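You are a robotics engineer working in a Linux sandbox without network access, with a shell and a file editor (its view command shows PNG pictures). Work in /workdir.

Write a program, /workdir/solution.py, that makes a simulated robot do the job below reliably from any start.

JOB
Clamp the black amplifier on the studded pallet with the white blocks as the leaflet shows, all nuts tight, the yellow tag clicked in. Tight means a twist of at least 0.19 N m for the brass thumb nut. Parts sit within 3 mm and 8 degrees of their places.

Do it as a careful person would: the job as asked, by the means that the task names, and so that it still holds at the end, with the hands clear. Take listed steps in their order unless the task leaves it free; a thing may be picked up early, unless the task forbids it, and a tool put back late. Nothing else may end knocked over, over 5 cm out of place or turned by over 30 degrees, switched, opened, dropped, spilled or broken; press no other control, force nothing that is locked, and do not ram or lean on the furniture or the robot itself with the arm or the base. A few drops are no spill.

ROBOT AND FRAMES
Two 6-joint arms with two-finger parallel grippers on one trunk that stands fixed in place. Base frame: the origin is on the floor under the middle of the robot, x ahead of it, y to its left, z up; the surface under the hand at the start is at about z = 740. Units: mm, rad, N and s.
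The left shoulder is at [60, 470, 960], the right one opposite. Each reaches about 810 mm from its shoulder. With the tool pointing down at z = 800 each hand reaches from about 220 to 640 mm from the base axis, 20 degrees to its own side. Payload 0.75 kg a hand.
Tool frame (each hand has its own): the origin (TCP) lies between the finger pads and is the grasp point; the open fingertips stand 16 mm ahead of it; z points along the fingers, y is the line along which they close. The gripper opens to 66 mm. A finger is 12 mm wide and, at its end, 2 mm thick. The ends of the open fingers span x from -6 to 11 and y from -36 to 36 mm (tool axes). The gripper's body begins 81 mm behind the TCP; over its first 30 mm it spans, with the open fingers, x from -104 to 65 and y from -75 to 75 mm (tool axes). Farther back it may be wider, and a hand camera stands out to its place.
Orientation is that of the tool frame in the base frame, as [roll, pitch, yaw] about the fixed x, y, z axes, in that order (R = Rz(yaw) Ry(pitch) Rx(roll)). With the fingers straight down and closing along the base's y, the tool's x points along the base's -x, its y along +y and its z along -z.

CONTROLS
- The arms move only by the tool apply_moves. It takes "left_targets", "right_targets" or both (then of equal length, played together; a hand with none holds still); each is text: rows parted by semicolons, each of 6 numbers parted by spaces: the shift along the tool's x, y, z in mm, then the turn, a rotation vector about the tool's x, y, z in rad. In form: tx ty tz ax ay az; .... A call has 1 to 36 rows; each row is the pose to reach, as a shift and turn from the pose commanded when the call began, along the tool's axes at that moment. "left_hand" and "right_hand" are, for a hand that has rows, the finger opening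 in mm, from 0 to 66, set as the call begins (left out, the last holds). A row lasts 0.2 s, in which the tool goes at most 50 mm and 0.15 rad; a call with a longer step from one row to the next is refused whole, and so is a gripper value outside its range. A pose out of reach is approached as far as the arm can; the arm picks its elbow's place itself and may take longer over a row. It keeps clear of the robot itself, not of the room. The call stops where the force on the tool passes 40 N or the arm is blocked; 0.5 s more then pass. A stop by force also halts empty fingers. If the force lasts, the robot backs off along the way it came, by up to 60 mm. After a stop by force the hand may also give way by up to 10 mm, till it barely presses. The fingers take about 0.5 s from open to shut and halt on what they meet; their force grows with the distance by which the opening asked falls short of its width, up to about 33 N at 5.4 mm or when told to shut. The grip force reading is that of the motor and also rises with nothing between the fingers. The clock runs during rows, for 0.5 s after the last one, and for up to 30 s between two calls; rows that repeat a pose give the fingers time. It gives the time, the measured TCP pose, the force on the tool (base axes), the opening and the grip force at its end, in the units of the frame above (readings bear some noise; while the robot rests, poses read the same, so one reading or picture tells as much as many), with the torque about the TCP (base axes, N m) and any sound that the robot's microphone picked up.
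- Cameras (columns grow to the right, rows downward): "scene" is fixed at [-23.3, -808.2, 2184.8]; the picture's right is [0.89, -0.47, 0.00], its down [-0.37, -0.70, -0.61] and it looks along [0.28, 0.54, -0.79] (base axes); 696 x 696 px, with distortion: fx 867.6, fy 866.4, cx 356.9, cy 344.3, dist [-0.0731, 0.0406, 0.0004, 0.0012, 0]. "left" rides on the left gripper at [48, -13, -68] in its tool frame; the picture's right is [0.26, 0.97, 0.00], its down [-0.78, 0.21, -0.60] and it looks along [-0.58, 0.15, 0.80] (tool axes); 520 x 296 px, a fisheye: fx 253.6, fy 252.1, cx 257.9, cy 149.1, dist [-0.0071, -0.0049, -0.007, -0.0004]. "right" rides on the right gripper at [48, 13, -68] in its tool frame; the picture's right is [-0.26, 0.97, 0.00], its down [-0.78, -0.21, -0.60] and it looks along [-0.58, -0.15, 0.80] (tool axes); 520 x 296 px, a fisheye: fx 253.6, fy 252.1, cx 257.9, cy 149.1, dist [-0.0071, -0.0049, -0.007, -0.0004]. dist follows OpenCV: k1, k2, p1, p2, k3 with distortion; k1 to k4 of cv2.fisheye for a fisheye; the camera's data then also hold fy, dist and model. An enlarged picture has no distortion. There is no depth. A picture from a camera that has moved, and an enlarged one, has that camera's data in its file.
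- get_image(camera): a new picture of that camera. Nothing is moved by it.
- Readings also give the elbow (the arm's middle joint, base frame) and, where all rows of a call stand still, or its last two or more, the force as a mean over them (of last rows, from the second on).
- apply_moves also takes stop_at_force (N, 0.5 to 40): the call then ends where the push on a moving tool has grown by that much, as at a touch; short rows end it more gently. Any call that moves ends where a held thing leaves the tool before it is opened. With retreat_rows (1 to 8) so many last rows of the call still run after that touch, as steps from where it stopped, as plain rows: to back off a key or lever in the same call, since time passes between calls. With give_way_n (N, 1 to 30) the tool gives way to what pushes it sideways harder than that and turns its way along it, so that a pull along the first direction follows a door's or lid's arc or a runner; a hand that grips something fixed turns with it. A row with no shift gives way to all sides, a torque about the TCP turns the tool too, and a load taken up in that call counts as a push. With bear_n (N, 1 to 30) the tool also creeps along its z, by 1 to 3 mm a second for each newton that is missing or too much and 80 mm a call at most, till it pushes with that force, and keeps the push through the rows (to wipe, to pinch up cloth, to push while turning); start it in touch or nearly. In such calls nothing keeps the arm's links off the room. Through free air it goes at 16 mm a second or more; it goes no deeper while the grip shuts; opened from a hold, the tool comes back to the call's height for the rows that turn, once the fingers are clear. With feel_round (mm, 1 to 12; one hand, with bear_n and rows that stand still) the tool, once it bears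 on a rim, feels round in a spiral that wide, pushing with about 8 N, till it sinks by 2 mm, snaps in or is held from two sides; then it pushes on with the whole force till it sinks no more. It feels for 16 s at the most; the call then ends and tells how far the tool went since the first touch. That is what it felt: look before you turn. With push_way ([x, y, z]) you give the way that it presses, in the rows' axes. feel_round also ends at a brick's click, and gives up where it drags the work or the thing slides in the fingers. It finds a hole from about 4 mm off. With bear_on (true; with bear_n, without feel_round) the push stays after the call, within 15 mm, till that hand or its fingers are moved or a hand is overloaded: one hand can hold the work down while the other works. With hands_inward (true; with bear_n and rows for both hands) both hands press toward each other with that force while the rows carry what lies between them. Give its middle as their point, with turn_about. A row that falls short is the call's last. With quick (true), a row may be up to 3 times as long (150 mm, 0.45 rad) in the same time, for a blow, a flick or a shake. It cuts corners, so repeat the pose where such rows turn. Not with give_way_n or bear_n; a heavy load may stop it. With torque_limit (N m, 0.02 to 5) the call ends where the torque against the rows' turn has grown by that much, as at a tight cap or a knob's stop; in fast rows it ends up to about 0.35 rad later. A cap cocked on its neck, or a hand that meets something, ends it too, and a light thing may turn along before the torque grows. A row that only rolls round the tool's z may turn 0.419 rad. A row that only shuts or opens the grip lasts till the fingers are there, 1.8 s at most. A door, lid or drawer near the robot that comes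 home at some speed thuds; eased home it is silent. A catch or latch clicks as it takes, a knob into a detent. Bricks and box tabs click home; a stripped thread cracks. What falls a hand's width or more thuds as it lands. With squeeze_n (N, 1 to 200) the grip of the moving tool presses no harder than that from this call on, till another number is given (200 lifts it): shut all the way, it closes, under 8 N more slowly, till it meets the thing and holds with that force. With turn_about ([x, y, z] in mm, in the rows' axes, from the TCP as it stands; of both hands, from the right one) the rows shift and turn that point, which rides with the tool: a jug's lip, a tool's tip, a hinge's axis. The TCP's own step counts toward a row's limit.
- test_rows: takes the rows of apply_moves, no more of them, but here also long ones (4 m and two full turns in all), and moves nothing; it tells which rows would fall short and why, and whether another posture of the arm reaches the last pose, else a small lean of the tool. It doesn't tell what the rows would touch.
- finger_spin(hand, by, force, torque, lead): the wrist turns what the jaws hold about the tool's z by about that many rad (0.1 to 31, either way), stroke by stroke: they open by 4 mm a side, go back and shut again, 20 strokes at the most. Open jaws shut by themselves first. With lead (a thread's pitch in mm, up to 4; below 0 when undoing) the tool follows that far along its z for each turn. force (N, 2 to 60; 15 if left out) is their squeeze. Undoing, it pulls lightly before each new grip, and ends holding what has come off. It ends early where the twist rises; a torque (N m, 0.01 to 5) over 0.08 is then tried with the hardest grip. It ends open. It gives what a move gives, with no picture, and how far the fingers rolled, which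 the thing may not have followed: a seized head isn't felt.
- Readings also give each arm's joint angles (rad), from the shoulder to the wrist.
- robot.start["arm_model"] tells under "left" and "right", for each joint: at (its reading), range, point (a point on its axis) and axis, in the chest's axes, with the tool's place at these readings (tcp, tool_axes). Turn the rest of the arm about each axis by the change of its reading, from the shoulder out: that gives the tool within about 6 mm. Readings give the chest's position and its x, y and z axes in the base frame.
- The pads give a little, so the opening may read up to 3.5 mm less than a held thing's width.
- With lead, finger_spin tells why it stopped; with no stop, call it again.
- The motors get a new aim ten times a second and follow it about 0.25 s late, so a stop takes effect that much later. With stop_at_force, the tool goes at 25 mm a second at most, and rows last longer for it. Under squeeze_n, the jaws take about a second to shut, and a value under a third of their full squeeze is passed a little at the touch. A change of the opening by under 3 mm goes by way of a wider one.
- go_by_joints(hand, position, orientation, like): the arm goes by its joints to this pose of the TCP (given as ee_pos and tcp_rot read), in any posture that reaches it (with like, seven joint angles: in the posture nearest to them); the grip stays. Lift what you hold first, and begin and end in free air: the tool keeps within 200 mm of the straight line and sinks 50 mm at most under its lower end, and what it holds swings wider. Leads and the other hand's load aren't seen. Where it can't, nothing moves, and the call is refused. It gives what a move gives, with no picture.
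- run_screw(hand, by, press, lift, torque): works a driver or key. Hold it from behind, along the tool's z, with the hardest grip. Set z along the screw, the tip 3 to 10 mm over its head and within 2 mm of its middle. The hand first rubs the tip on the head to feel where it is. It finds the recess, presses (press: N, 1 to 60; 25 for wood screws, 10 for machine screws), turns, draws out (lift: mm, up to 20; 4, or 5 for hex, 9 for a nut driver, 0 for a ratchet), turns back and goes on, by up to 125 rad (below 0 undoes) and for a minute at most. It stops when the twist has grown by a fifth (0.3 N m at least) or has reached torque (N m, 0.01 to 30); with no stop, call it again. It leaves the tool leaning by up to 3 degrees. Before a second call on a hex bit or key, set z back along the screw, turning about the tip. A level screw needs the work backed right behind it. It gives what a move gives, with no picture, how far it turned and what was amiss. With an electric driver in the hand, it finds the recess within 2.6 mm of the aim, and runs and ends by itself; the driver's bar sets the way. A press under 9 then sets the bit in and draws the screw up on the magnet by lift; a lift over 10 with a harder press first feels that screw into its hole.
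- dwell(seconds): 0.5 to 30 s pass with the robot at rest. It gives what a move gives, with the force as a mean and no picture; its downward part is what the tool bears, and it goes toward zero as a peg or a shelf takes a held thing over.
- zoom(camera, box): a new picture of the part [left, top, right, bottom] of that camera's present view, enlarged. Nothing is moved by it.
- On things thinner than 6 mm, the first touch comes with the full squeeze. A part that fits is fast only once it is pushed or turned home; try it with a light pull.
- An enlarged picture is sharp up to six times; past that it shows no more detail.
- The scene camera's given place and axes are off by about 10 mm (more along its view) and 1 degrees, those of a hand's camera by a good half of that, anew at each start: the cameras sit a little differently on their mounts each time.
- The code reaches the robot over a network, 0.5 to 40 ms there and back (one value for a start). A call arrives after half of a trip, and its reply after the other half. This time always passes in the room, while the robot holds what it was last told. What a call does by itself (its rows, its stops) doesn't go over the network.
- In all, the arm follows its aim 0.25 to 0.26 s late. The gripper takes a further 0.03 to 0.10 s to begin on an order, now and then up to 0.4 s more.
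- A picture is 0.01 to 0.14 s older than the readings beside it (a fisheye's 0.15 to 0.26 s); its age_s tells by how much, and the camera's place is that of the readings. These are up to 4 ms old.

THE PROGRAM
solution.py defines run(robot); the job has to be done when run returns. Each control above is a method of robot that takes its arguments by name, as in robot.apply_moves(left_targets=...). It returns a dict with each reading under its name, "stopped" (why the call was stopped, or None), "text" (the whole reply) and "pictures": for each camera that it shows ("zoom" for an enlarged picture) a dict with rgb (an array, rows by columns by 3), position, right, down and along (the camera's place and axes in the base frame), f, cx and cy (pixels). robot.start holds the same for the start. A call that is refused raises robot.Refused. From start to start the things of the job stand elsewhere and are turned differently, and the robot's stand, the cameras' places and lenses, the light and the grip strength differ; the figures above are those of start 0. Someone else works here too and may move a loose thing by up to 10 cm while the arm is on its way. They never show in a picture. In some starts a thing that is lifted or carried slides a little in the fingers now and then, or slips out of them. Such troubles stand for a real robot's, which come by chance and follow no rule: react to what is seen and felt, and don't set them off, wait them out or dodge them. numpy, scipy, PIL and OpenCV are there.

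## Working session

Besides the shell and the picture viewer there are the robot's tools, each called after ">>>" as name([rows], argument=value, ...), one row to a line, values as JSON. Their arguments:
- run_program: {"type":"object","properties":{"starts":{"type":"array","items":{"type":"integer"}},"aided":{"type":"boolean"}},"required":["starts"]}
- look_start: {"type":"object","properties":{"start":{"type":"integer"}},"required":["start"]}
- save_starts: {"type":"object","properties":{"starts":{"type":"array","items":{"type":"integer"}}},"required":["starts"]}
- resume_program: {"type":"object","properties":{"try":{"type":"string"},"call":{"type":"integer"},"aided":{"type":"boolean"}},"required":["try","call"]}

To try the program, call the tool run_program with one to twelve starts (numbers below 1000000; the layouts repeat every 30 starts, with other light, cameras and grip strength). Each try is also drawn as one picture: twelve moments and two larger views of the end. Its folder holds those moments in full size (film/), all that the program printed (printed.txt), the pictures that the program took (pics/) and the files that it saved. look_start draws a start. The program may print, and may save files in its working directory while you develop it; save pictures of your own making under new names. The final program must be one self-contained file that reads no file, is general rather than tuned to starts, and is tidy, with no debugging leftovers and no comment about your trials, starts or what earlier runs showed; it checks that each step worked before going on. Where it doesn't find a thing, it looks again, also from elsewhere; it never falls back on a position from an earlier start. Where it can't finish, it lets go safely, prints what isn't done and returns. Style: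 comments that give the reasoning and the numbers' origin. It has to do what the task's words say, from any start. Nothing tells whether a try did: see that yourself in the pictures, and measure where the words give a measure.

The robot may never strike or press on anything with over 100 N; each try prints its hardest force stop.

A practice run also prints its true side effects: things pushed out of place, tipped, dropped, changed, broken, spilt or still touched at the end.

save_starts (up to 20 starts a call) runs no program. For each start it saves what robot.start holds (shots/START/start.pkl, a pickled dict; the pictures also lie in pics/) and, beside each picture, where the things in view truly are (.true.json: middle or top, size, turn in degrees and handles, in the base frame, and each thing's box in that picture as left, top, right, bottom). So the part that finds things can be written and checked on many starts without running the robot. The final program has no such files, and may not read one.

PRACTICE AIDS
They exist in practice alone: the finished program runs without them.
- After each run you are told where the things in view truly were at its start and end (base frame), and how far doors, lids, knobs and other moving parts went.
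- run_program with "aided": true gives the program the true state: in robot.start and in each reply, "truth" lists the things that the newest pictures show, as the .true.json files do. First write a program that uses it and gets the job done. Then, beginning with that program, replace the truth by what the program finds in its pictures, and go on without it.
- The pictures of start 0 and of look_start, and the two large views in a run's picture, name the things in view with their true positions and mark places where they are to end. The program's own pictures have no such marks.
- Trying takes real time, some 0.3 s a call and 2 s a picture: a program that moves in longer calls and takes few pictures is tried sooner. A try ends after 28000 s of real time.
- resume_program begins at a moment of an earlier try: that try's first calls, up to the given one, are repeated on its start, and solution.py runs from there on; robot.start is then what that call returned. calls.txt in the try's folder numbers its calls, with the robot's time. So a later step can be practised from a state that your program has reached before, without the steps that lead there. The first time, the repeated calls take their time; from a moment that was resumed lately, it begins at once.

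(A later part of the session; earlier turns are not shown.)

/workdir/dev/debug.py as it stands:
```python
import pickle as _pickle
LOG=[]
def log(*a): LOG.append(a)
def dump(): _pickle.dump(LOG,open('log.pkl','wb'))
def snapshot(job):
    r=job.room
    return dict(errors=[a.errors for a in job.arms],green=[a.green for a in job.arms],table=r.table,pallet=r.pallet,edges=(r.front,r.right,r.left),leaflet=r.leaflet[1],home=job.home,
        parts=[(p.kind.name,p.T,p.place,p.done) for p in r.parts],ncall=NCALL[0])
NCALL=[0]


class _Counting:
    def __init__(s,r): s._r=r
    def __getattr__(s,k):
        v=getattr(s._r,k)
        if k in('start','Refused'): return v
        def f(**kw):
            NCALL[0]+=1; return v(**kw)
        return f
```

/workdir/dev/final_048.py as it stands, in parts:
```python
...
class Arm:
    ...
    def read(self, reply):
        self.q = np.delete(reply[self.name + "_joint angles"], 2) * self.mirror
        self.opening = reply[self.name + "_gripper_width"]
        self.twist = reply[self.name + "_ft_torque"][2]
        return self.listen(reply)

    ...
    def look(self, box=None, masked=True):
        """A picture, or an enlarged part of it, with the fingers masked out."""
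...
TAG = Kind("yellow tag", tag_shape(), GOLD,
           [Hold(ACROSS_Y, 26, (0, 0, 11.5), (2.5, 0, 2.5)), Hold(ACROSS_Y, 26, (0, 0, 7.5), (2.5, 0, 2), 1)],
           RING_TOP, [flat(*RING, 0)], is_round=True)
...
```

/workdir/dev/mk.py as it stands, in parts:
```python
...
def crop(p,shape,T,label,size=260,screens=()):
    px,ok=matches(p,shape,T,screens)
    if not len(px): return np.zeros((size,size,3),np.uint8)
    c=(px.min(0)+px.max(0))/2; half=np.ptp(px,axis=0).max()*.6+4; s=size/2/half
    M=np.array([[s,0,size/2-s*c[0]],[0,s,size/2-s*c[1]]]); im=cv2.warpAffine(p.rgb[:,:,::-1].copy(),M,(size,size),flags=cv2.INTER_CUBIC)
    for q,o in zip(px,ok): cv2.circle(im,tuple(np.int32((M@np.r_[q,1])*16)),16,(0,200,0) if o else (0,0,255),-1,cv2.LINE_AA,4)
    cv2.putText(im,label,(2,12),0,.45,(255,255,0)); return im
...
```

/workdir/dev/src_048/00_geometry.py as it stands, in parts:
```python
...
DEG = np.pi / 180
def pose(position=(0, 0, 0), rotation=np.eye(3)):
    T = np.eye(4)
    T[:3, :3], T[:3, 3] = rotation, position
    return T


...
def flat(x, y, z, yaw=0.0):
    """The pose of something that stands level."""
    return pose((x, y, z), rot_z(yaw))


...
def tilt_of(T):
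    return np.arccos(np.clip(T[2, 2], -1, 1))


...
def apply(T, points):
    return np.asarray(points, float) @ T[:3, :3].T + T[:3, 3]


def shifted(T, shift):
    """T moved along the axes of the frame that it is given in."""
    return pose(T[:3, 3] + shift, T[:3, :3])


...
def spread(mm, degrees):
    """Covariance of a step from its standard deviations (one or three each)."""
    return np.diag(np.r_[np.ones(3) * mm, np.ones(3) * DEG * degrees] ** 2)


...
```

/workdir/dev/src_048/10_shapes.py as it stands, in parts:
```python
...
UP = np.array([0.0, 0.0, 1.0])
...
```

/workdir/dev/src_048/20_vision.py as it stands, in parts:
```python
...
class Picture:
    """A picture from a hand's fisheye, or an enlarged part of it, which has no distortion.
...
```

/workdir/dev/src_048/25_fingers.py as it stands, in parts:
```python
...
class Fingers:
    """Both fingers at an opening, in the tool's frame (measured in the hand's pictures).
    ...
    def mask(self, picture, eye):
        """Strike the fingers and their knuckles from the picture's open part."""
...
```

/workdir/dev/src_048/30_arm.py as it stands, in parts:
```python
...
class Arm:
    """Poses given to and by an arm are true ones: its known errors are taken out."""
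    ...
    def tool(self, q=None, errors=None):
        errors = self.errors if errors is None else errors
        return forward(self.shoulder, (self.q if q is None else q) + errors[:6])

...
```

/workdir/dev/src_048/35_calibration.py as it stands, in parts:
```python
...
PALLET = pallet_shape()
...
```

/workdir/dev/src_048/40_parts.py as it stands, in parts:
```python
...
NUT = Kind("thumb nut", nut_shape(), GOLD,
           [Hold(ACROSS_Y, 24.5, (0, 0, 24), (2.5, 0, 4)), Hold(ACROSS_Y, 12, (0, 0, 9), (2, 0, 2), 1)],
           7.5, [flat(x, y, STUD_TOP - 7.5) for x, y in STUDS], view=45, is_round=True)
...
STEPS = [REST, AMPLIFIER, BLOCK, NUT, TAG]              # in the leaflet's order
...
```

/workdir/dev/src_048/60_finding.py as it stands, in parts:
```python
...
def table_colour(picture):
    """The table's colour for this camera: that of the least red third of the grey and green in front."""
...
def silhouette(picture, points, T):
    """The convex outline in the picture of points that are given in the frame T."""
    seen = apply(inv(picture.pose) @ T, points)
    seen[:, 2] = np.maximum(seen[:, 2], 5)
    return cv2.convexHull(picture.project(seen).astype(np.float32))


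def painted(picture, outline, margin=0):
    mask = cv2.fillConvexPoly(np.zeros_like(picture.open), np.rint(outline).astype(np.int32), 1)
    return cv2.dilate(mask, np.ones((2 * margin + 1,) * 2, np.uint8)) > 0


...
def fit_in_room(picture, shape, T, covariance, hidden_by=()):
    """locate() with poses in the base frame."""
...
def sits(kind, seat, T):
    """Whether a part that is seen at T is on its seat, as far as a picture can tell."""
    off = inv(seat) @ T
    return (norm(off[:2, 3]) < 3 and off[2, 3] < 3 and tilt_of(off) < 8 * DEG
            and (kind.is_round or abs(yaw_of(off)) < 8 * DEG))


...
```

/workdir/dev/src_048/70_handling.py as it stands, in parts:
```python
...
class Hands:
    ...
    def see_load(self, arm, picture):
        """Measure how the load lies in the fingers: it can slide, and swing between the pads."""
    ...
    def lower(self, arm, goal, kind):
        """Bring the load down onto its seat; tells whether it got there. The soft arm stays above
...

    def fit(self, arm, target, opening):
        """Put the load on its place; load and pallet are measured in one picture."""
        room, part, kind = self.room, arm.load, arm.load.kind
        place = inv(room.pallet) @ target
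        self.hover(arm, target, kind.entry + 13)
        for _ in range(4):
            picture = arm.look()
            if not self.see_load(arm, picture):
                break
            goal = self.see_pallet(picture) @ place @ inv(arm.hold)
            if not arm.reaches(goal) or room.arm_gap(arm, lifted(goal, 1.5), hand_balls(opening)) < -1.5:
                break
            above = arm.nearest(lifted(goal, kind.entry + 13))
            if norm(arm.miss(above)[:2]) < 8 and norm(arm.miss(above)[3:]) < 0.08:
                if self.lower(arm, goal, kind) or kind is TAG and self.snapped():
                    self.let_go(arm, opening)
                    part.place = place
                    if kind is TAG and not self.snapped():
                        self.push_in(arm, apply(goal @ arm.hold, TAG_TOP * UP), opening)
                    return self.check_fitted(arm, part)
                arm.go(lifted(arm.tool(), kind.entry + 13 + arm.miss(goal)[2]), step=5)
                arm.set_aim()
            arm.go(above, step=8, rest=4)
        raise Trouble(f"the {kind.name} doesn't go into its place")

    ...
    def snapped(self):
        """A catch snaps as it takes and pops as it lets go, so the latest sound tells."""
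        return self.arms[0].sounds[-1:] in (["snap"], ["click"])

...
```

```bash
cd /workdir; sed -n 508,530p runs/048_start282/calls.txt | tr '\n' ';'; echo; grep -n "def sits" -A12 solution.py; grep -n "^NUT\b\|^NUT =\|^NUT_\|^BLOCK_TOP\|^STUD" solution.py; sed -n 300,312p solution.py; grep -n "def press" -A28 solution.py;  grep -n "def look" -A22 solution.py; grep -n "def relax" -A10 solution.py; cat dev/build.sh; ls src
# how often were long (feel) calls needed
for d in runs/042_* runs/044_* runs/048_*; do awk -v d=$d '{t=$2; if(NR>1 && $4=="apply_moves" && t-p>15.9 && t-p<17.5) s=s" "$1; p=t} END{if(s!="")print d, s}' $d/calls.txt; done
```

```text
508 996.0 s apply_moves;509 997.1 s apply_moves;510 998.6 s apply_moves;511 1000.2 s apply_moves;512 1005.5 s apply_moves;513 1005.6 s get_image;514 1007.0 s apply_moves;515 1008.3 s apply_moves;516 1009.4 s apply_moves;517 1010.6 s apply_moves;518 1011.7 s apply_moves;519 1013.8 s apply_moves;520 1015.0 s apply_moves;521 1031.7 s apply_moves;522 1033.2 s apply_moves;523 1050.0 s apply_moves;524 1051.1 s apply_moves;525 1052.0 s apply_moves;526 1054.4 s apply_moves;527 1055.5 s apply_moves;528 1057.3 s apply_moves;529 1057.3 s get_image;530 1058.2 s go_by_joints;
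1640:def sits(kind, seat, T):
1641-    """Whether a part that is seen at T is on its seat, as far as a picture can tell."""
1642-    off = inv(seat) @ T
1643-    return (norm(off[:2, 3]) < 3 and off[2, 3] < 3 and tilt_of(off) < 8 * DEG
1644-            and (kind.is_round or abs(yaw_of(off)) < 8 * DEG))
1645-
1646-
1647-def forget_missing(room, picture):
1648-    """Strike out the loose parts whose places are in plain view and lack their colour."""
1649-    classes, eye = colours(picture), picture.pose[:3, 3]
1650-    for part in room.loose():
1651-        outline = silhouette(picture, part.kind.points, part.T)
1652-        if (picture.shows(outline).all() and norm(part.middle() - eye) < 600
237:STUDS = [(x, y) for x in (42.0, -42.0) for y in (49.3, -49.3)]
238:STUD_TOP, PIN_TOP, RING_TOP = 32.0, 8.0, 6.0
1003:NUT = Kind("thumb nut", nut_shape(), GOLD,
1009:STUD = Kind("stud", stud_shape(), GREY, [Hold(ACROSS_Y, 6, (0, 0, 25), (2, 0, 4))], is_round=True)
1667:NUT_GRIP = 36.3         # the TCP above a nut's underside: the fingertips then cover its head
1668:NUT_CLEAR = NUT_GRIP + 16       # and here they pass 8 mm above it
1669:NUT_REACH = 596.0       # an upright hand reaches 599 mm from its shoulder, less its joints' errors
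1670:NUT_WIDTH = 24.5
1671:NUT_OPENING = 35        # the fingers then pass the amplifier as they turn back


def nut_shape():
    shape = Shape(cylinders=[(0, 0, 12, 19.35, NUT_TOP), (0, 0, 5.9, 0, 20)], outline=(YELLOW, 1), pitch=1.5)
    shape.circle((0, 0, NUT_TOP), 12)
    shape.circle((0, 0, 19.35), 12, face=-UP)
    shape.circle((0, 0, 0), 5.9, face=-UP)
    shape.circle((0, 0, NUT_TOP), 3.07, mark=-1)
    shape.circle((0, 0, 0), 3.07, face=-UP, mark=-1)
    shape.sides = [(0, 0, 12, 20.5, 27, YELLOW, 1), (0, 0, 5.9, 1, 18.5, YELLOW, 1)]
    return shape


791:    def press(self, force, to=None):
792-        """Press down from where the tool is, and slide on to a pose. Aiming lower would also push
793-        sideways, as the joints differ in stiffness, so each joint leads by what its own torque needs."""
794-        levers = [forward(self.shoulder, self.q + step)[2, 3] - forward(self.shoulder, self.q)[2, 3]
795-                  for step in 1e-5 * np.eye(6)]
796-        path = [self.q] * 2 + self.line(self.q, self.q if to is None else self.joints(to), 4)
797-        aims = [q - self.sag(q) - force * np.array(levers) / 1e-5 / STIFFNESS for q in path]
798-        return self.play(self.line(self.aim, aims[0], 48) + aims[1:])
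799-
800-    def roll(self, angle, step=0.4, rest=1, **options):
801-        """Turn the wrist's last joint alone to this angle."""
802-        angles = np.linspace(self.aim[5], angle, int(abs(angle - self.aim[5]) / step) + 2)[1:]
803-        return self.play([np.r_[self.aim[:5], a] for a in (*angles, *[angle] * rest)], **options)
804-
805-    def grip(self, opening):
806-        return self.play([self.aim] * 4, opening)
807-
808-    def look(self, box=None, masked=True):
809-        """A picture, or an enlarged part of it, with the fingers masked out."""
810-        if box is None:
811-            reply = self.robot.get_image(camera=self.name)
812-        else:
813-            reply = self.robot.zoom(camera=self.name, box=box)
814-        data = self.listen(reply)["pictures"][self.name if box is None else "zoom"]
815-        picture = Picture(data, self.tool() @ self.eye(), self.green)
816-        if masked:
817-            Fingers(self.opening).mask(picture, self.eye())
818-        return picture
819-
808:    def look(self, box=None, masked=True):
809-        """A picture, or an enlarged part of it, with the fingers masked out."""
810-        if box is None:
811-            reply = self.robot.get_image(camera=self.name)
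812-        else:
813-            reply = self.robot.zoom(camera=self.name, box=box)
814-        data = self.listen(reply)["pictures"][self.name if box is None else "zoom"]
815-        picture = Picture(data, self.tool() @ self.eye(), self.green)
816-        if masked:
817-            Fingers(self.opening).mask(picture, self.eye())
818-        return picture
819-
820-
821-# ---------------------------------------------------------------------------
822-# Calibration. The hands truly lie up to 6 degrees from where they are read.
823-# Joint offsets and a misplaced camera explain that, and views of the pallet
824-# and of the fingers tell both.
825-# ---------------------------------------------------------------------------
826-
827-TABLE = 740.0                       # as the robot's data give it; the calibration refines it
828-CLOSE_UP = [130, 10, 410, 290]      # the part of a hand's picture that shows the fingertips
829-PALLET = pallet_shape()
830-
--
1679:def lookout(arm, radius, heading, turn=0, lean=0, height=110):
1680-    heading *= -arm.side * DEG
1681-    return pointing(arm.shoulder + rot_z(heading) @ (radius, 0, height), heading - arm.side * turn * DEG, lean * DEG)
1682-
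1683-
1684-def parking(arm):
1685-    return lookout(arm, 180, 20, height=50)
1686-
1687-
1688-def over_nut(arm, T, roll, height):
1689-    return pointing(T[:3, 3] + height * UP, arm.heading(T[:3, 3]), 0, roll)
1690-
1691-
1692-def apart(A, B):
1693-    """How far two poses of a part are apart, in mm at 30 mm from its middle."""
1694-    step = step_of(inv(A) @ B)
1695-    return norm(step[:3]) + 30 * norm(step[3:])
1696-
1697-
1698-class Hands:
1699-    def __init__(self, room):
1700-        self.room, self.arms = room, room.arms
1701-
787:    def relax(self):
788-        """Take the aim back to where the tool is, so that it won't jump when it is let go."""
789-        self.go(self.tool())
790-
791-    def press(self, force, to=None):
792-        """Press down from where the tool is, and slide on to a pose. Aiming lower would also push
793-        sideways, as the joints differ in stiffness, so each joint leads by what its own torque needs."""
794-        levers = [forward(self.shoulder, self.q + step)[2, 3] - forward(self.shoulder, self.q)[2, 3]
795-                  for step in 1e-5 * np.eye(6)]
796-        path = [self.q] * 2 + self.line(self.q, self.q if to is None else self.joints(to), 4)
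797-        aims = [q - self.sag(q) - force * np.array(levers) / 1e-5 / STIFFNESS for q in path]
#!/bin/bash
cd /workdir; cat src/*.py dev/debug.py "$@" > solution.py; python dev/names.py solution.py
00_geometry.py
10_shapes.py
20_vision.py
25_fingers.py
30_arm.py
35_calibration.py
40_parts.py
50_room.py
55_route.py
60_finding.py
70_handling.py
80_job.py
runs/042_start245  243 349
runs/042_start246  640
runs/042_start249  374
runs/044_start266  291
runs/044_start269  137 842
runs/048_start282  406 521 523
runs/048_start286  908
runs/048_start291  355
```

```bash
cd /workdir; cat > solution.py <<'E'
import pickle
def run(robot):
    out={'start':{k:v for k,v in robot.start.items() if k!='pictures'}}
    print(robot.start['text'])
    out['img']=robot.get_image(camera='right')
    out['zoom']=robot.zoom(camera='right',box=[170,10,350,190])
    pickle.dump(out,open('probe282.pkl','wb'))
E
sed -n 1000,1009p dev/final_048.py
```

```text
              Hold(ACROSS_X, 42, (0, -4, 9), (0, 2, 2), 1)],
             STUD_TOP, [flat(x, y, 0, np.pi * (y > 0)) @ flat(0, -BLOCK_HOLE, 0) for x, y in STUDS])
# A nut slides onto its stud's plain end till it meets the thread, 7 mm above the block.
NUT = Kind("thumb nut", nut_shape(), GOLD,
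           [Hold(ACROSS_Y, 24.5, (0, 0, 24), (2.5, 0, 4)), Hold(ACROSS_Y, 12, (0, 0, 9), (2, 0, 2), 1)],
           7.5, [flat(x, y, STUD_TOP - 7.5) for x, y in STUDS], view=45, is_round=True)
TAG = Kind("yellow tag", tag_shape(), GOLD,
           [Hold(ACROSS_Y, 26, (0, 0, 11.5), (2.5, 0, 2.5)), Hold(ACROSS_Y, 26, (0, 0, 7.5), (2.5, 0, 2), 1)],
           RING_TOP, [flat(*RING, 0)], is_round=True)
STUD = Kind("stud", stud_shape(), GREY, [Hold(ACROSS_Y, 6, (0, 0, 25), (2, 0, 4))], is_round=True)
```

>>> resume_program(try="048_start282", call=523)

```text
start 282: the program ran to its end; ended at 1050 s after 2 calls; force stops 0; side effects: amp nut1 is still touched; picture: runs/049_start282/film.png
truly, at the start (base frame, mm): studded pallet middle [364.0, 98.0, 762.0], turned 95.0 degrees; blue rest middle [321.0, 326.0, 749.0], turned 169.0 degrees; blue rest middle [594.0, 66.0, 749.0], turned -174.0 degrees; black amplifier middle [514.0, 331.0, 754.0], turned 173.0 degrees; white clamp block middle [533.0, -355.0, 749.0], turned -51.0 degrees; white clamp block middle [309.0, -325.0, 749.0], turned 73.0 degrees; white clamp block middle [571.0, -127.0, 749.0], turned -103.0 degrees; white clamp block middle [469.0, -164.0, 749.0], turned -110.0 degrees; brass thumb nut middle [484.0, -288.0, 754.0], turned 132.0 degrees; brass thumb nut middle [451.0, -235.0, 754.0], turned 147.0 degrees; brass thumb nut middle [315.0, -239.0, 754.0], turned -20.0 degrees; brass thumb nut middle [544.0, -247.0, 754.0], turned -142.0 degrees; yellow code tag middle [669.0, 255.0, 748.0], turned 43.0 degrees; leaflet middle [753.0, -3.0, 873.0], turned -92.0 degrees
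truly, at the end (base frame, mm): studded pallet middle [362.0, 101.0, 762.0], turned 94.0 degrees; blue rest middle [366.0, 26.0, 761.0], turned -86.0 degrees; blue rest middle [358.0, 162.0, 761.0], turned 94.0 degrees; black amplifier middle [362.0, 95.0, 775.0], turned 94.0 degrees; white clamp block middle [316.0, 133.0, 761.0], turned -85.0 degrees; white clamp block middle [404.0, 138.0, 761.0], turned 93.0 degrees; white clamp block middle [409.0, 55.0, 761.0], turned 93.0 degrees; white clamp block middle [321.0, 50.0, 761.0], turned -87.0 degrees; brass thumb nut middle [484.0, -288.0, 754.0], turned 132.0 degrees; brass thumb nut middle [411.0, 56.0, 798.0], turned 153.0 degrees; brass thumb nut middle [316.0, 49.0, 784.0], turned -30.0 degrees; brass thumb nut middle [544.0, -247.0, 754.0], turned -142.0 degrees; yellow code tag middle [669.0, 255.0, 748.0], turned 43.0 degrees; leaflet middle [753.0, -3.0, 873.0], turned -92.0 degrees
clock: 1050.0
left_ee_pos: [234.4, 412.2, 1012.3]
left_tcp_rot: [3.112, 0.031, 2.802]
left_wrist_force: [0.1, 0.3, -0.4]
left_mean force: [0.21, -0.3, -0.11]
left_ft_torque: [0.0, -0.01, 0.01]
left_gripper_width: 66.1
left_grasp_force: 0.2
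left_joint angles: [0.353, -0.602, 0.0, 2.271, -0.031, 1.443, 0.016]
left_elbow: [-57.0, 513.7, 1241.1]
right_ee_pos: [408.6, 60.5, 820.5]
right_tcp_rot: [3.126, 0.307, -2.367]
right_wrist_force: [-6.0, -10.1, 10.6]
right_mean force: [-0.3, -0.06, 9.26]
right_ft_torque: [-0.09, -0.01, 0.04]
right_gripper_width: 23.4
right_grasp_force: 30.9
right_joint angles: [1.005, 0.983, 0.0, 0.81, -0.061, 1.047, 0.251]
right_elbow: [210.8, -229.3, 1078.1]
right joints allow a turn about the tool's z of: [2.793, -3.316]
the right tool went since the first touch: [1.1, 1.5, 0.0]
chest position: [-0.2, 0.1, 960.1]
chest axes: [[1.0, 0.0, 0.0002], [0.0, 1.0, 0.0001], [-0.0002, -0.0001, 1.0]]
```

```bash
cd /workdir; cp dev/final_048.py solution.py; ls -d runs/049*; ls runs/049*/ runs/049*/pics | head -30
```

```text
runs/049_start282
runs/049_start282/:
calls.txt
film
film.png
pics
printed.txt
probe282.pkl
solution.py

runs/049_start282/pics:
579_right.json
579_right.png
580_zoom.json
580_zoom.png
```

```bash
cd /workdir; cat > /tmp/t282.py <<'E'
import sys,pickle,json,numpy as np
sys.path.insert(0,'/workdir')
from PIL import Image
import solution as S
from solution import *
import inspect
print(inspect.getsource(Picture.__init__)); print(inspect.getsource(fit_in_room)); print(inspect.getsource(Arm.eye)); print(inspect.getsource(Arm.__init__))
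a=Image.open('runs/048_start282/pics/566_right.png').convert('RGB').crop((170,10,350,190)).resize((520,520),Image.LANCZOS)
b=Image.open('runs/049_start282/pics/579_right.png').convert('RGB').crop((170,10,350,190)).resize((520,520),Image.LANCZOS)
c=Image.open('runs/049_start282/pics/579_right.png').convert('RGB')
W=Image.new('RGB',(1560,520)); W.paste(a,(0,0)); W.paste(b,(520,0)); W.paste(c,(1040,0)); W.save('/tmp/v282c.png')
E
python3 /tmp/t282.py
```

```text
    def __init__(self, data, T, green):
        self.rgb, self.pose, self.green = np.asarray(data["rgb"]), T, green         # green: the table's colour
        self.size = np.array(self.rgb.shape[1::-1])
        self.focal = np.array([data["f"], data.get("fy", data["f"])])
        self.centre = np.array([data["cx"], data["cy"]])
        self.is_fisheye, self.dist = data.get("model") == "fisheye", data.get("dist")
        # Square roots of the colours: shadows then count less and noise is even.
        r, g, b = np.sqrt(self.rgb.astype(np.float32)).transpose(2, 0, 1)
        self.channels = cv2.GaussianBlur(np.dstack([(r + g + b) / 3, (r + g) / 2 - b]), (0, 0), 0.6)
        # Where the picture shows the room; a fisheye has black corners.
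        self.open = np.ones(self.rgb.shape[:2], np.uint8)
        if self.is_fisheye:
            rays = self.rays(np.dstack(np.meshgrid(*map(np.arange, self.size))))
            self.open[rays[..., 2] < np.cos(1.0)] = 0
        self._gradients = {}

def fit_in_room(picture, shape, T, covariance, hidden_by=()):
    """locate() with poses in the base frame."""
    back = inv(picture.pose)
    fit = locate(picture, shape, back @ T, covariance, [(other, back @ place) for other, place in hidden_by])
    fit.T = picture.pose @ fit.T
    return fit

    def eye(self, errors=None):
        """The camera's pose in the tool's frame."""
        return self.mount @ motion((self.errors if errors is None else errors)[6:])

    def __init__(self, robot, name, sounds):
        self.robot, self.name, self.sounds = robot, name, sounds        # both arms share the microphone
        self.side = 1 if name == "left" else -1
        self.shoulder = np.array([60.0, 470.0 * self.side, 960.0])
        # Six joint offsets, then the step by which the camera is off its mount.
        self.errors = np.zeros(12)
        # The camera's stated place and axes, and the signs that make the left arm's readings like the right's.
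        self.mount = pose((47.55, -12.6 * self.side, -67.6), Rotation.from_euler(
            "ZXZ", (-90 - 14.83 * self.side, 36.64, 180), degrees=True).as_matrix())
        self.mirror = np.array([-self.side, 1, 1, -self.side, 1, -self.side])
        self.read(robot.start)
        self.aim, self.aim_known = self.q.copy(), False
        self.green = None                                   # the table's colour in its camera
        self.load, self.hold = None, None                   # the part it holds, and its pose in the tool
        self.taken_at = None                                # where the tool took that part
```

View /tmp/v282c.png

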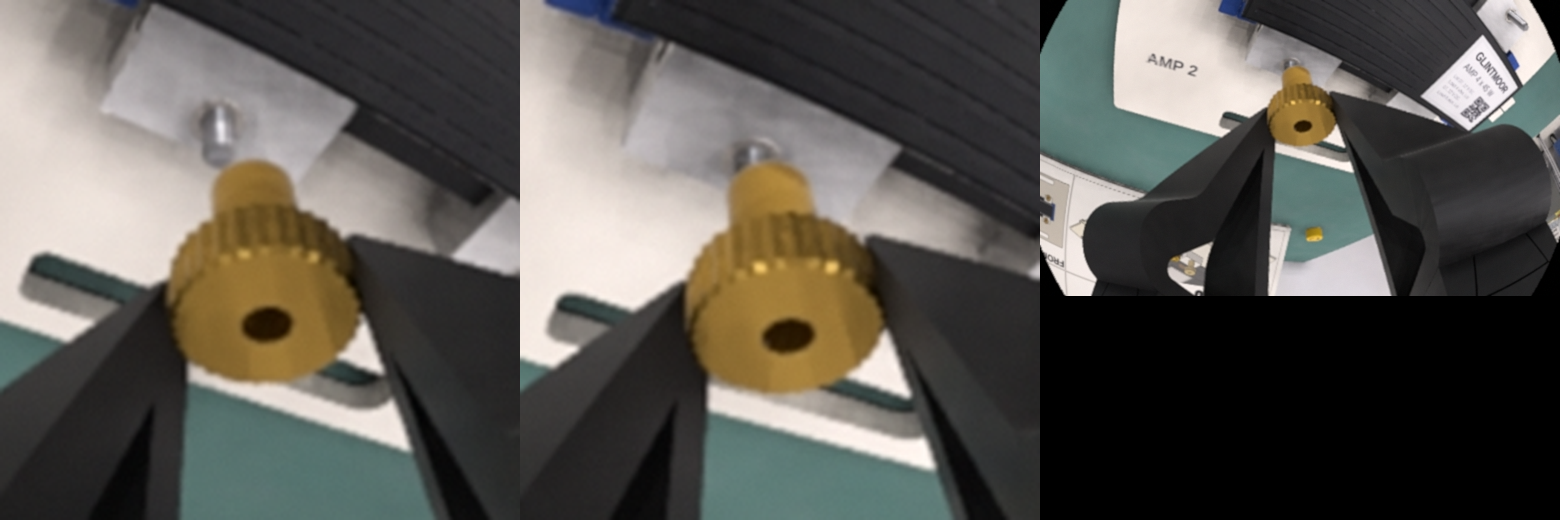

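```bash
cd /workdir; cat > /tmp/t282.py <<'E'
import sys,pickle,json,numpy as np
sys.path.insert(0,'/workdir')
from PIL import Image
from solution import *
np.set_printoptions(precision=1,suppress=True)
def load(p,opening):
    d=json.load(open(p+'.json')); d['rgb']=np.array(Image.open(p+'.png').convert('RGB'))
    R=np.array([d['right'],d['down'],d['along']]).T; u,_,v=np.linalg.svd(R)
    pic=Picture(d,pose(d['position'],u@v),None); pic.green=table_colour(pic)
    eye=pose((47.55,12.6,-67.6),Rotation.from_euler("ZXZ",(-90+14.83,36.64,180),degrees=True).as_matrix())
    Fingers(opening).mask(pic,eye); return pic,eye
hold=None
for p in ('runs/048_start282/pics/566_right','runs/049_start282/pics/579_right'):
    pic,eye=load(p,23.4); tool=pic.pose@inv(eye)
    # nut in the hand
    if hold is None:
        best=None
        for dz in (28,32,36):
            T0=pose(apply(tool,(2,0,12))-24*UP+(dz-32)*UP)
            f=fit_in_room(pic,NUT.shape,T0,spread((4,4,4),(6,6,0.1)))
            if best is None or f.merit>best.merit: best=f
    else: best=fit_in_room(pic,NUT.shape,tool@hold,spread((2,2,2),(3,3,0.1)))
    new=inv(tool)@best.T
    if hold is not None: print('slid',(inv(hold)@new)[:3,3],np.degrees(tilt_of(inv(hold)@new)))
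    hold=new; print(p,'nut',best.good,round(best.share,2))
    pic.open[painted(pic,silhouette(pic,NUT.points,best.T),3)]=0
    bestp=None
    for yaw in (94,-86):
      for dx in (-8,0,8):
        for dy in (-8,0,8):
            P=flat(362+dx,101+dy,752,yaw*DEG)
            things=[(k.shape,P@pl) for k in STEPS[:3] for pl in k.places]
            f=fit_in_room(pic,PALLET,P,spread((7,7,7),(3,3,3)),things)
            if bestp is None or f.merit>bestp.merit: bestp=f
    for _ in range(2):
        things=[(k.shape,bestp.T@pl) for k in STEPS[:3] for pl in k.places]
        bestp=fit_in_room(pic,PALLET,bestp.T,spread((2,2,2),(1,1,1)),things)
    print(' pallet',bestp.good,round(bestp.share,2),bestp.matched,bestp.T[:3,3])
    seat=min((bestp.T@pl for pl in NUT.places),key=lambda s:norm(s[:3,3]-best.T[:3,3]))
    off=inv(seat)@best.T; print(' off',off[:3,3],np.degrees(tilt_of(off)),sits(NUT,seat,best.T))
E
time python3 /tmp/t282.py
```

```text
runs/048_start282/pics/566_right nut True 0.91
 pallet True 0.95 106 [361.8 104.4 750.5]
 off [ 2.9  4.2 21.4] 1.4068564657347964 False
slid [-0.7 -1.1  2.3] 1.521985112311337
runs/049_start282/pics/579_right nut True 0.8
 pallet True 0.99 71 [362.1 104.4 750.2]
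 off [0.8 3.1 7.3] 1.581983139488461 False
real	0m2.357s
user	0m2.533s
sys	0m0.048s
```

```bash
cd /workdir; cat dev/final.py | head -20; python3 - <<'E'
p='src/70_handling.py'
s=open(p).read()
old='''    def fit(self, arm, target, opening):
'''
new='''    def is_perched(self, arm, place):
        """Whether a held nut is seen off its seat. Pushed against the stud's tip, it slides up in the
        fingers and the arm flexes, so the hand sinks as if it had gone on; let go, it would topple."""
        room, picture = self.room, arm.look()
        if not self.see_load(arm, picture):
            return False
        fit = fit_in_room(picture, PALLET, room.pallet, spread(2, 0.5), room.things()[1:])
        return fit.good and not sits(NUT, fit.T @ place, arm.tool() @ arm.hold)

    def fit(self, arm, target, opening):
'''
assert s.count(old)==1; s=s.replace(old,new)
old='''                if self.lower(arm, goal, kind) or kind is TAG and self.snapped():
'''
new='''                is_in = self.lower(arm, goal, kind) or kind is TAG and self.snapped()
                if is_in and not (kind is NUT and self.is_perched(arm, place)):
'''
assert s.count(old)==1; s=s.replace(old,new)
open(p,'w').write(s)
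E
python3 dev/final.py; diff dev/final_048.py solution.py; grep -n "def spread" -A6 solution.py; grep -n "def things" -A8 solution.py; grep -n "see_load\|see_pallet\|fit_in_room\|def " dev/jobfuzz.py | head -40
```

```text
import glob,re,subprocess
parts=[]
for f in sorted(glob.glob('/workdir/src/*.py')):
    lines=[l.rstrip() for l in open(f).read().split('\n') if not re.match(r'\s*(log\(|if self.home is not None: log\(|if max\(arm.reply\["clock"\])',l)]
    parts.append('\n'.join(lines).strip('\n'))
s='\n\n\n'.join(parts)+'\n'
s=re.sub(r'\n{4,}','\n\n\n',s)
assert 'log(' not in s.replace('np.log(',''), 'log left'
compile(s,'solution.py','exec'); open('/workdir/solution.py','w').write(s)
print(len(s.split('\n')),'lines'); subprocess.run(['python','/workdir/dev/names.py','/workdir/solution.py','x'])
once: []
stored only: set()
unused in edges {'_eye'}
long lines []
2385 lines
1980a1981,1989
>     def is_perched(self, arm, place):
>         """Whether a held nut is seen off its seat. Pushed against the stud's tip, it slides up in the
>         fingers and the arm flexes, so the hand sinks as if it had gone on; let go, it would topple."""
>         room, picture = self.room, arm.look()
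>         if not self.see_load(arm, picture):
>             return False
>         fit = fit_in_room(picture, PALLET, room.pallet, spread(2, 0.5), room.things()[1:])
>         return fit.good and not sits(NUT, fit.T @ place, arm.tool() @ arm.hold)
> 
1995c2004,2005
<                 if self.lower(arm, goal, kind) or kind is TAG and self.snapped():
---
>                 is_in = self.lower(arm, goal, kind) or kind is TAG and self.snapped()
>                 if is_in and not (kind is NUT and self.is_perched(arm, place)):
96:def spread(mm, degrees):
97-    """Covariance of a step from its standard deviations (one or three each)."""
98-    return np.diag(np.r_[np.ones(3) * mm, np.ones(3) * DEG * degrees] ** 2)
99-
100-
101-def carried(T, covariance):
102-    A = adjoint(T)
1140:    def things(self, without=None):
1141-        return [(PALLET, self.pallet)] + [(part.kind.shape, part.T) for part in self.parts if part is not without]
1142-
1143-    def gap(self, some, without=None, extra=()):
1144-        """The least room that the balls leave, less the margin that each kind of obstacle needs."""
1145-        points, radii = some[:, :3], some[:, 3]
1146-        height = points[:, 2] - radii - self.table
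1147-        gaps = [height.min() + 1]
1148-        gaps += [(shape.distance(apply(inv(T), points)) - radii).min() - margin
3:def search(s):
7:def lose(s,part):
11:def tug(s,t):
15:def clear(room,part,T):
19:def one(seed):
```

```bash
cd /workdir; cat >> /tmp/t282.py <<'E'
from types import SimpleNamespace as NS
P=bestp.T; place=inv(P)@seat
def trial(path,opening,P,hold,dP):
    pic,eye=load(path,opening); tool=pic.pose@inv(eye)
    arm=NS(look=lambda:pic,tool=lambda:tool,hold=hold if hold is not None else inv(tool)@P@place,load=NS(kind=NUT))
    P2=shifted(P,dP)
    room=NS(arms=[arm],pallet=P2,things=lambda:[(PALLET,P2)]+[(k.shape,P2@pl) for k in STEPS[:3] for pl in k.places])
    h0=arm.hold
    return Hands(room).is_perched(arm,place), arm.hold is not h0
for dP in ((0,0,0),(2,-2,2),(-2,2,-3),(0,0,3)):
    print('perched frame',dP,trial('runs/049_start282/pics/579_right',23.4,P,hold@flat(0.7,1.1,-2.3),np.array(dP,float)))
pic,eye=load('runs/048_start282/pics/902_right',35)
b=None
for dx in (-8,0,8):
    for dy in (-8,0,8):
        Q=shifted(P,(dx,dy,0)); f=fit_in_room(pic,PALLET,Q,spread(7,3),[(k.shape,Q@pl) for k in STEPS[:3] for pl in k.places])
        if b is None or f.merit>b.merit: b=f
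print(b.good,b.share)
for dP in ((0,0,0),(2,-2,2),(-2,2,-3),(0,0,3)):
    print('seated frame',dP,trial('runs/048_start282/pics/902_right',35,b.T,None,np.array(dP,float)))
E
python3 /tmp/t282.py | tail -9; cp solution.py dev/final_050.py; rm -rf dev/src_050; cp -r src dev/src_050
```

```text
perched frame (0, 0, 0) (True, True)
perched frame (2, -2, 2) (True, True)
perched frame (-2, 2, -3) (True, True)
perched frame (0, 0, 3) (True, True)
True 0.8554216867469879
seated frame (0, 0, 0) (False, True)
seated frame (2, -2, 2) (False, True)
seated frame (-2, 2, -3) (False, True)
seated frame (0, 0, 3) (False, True)
```

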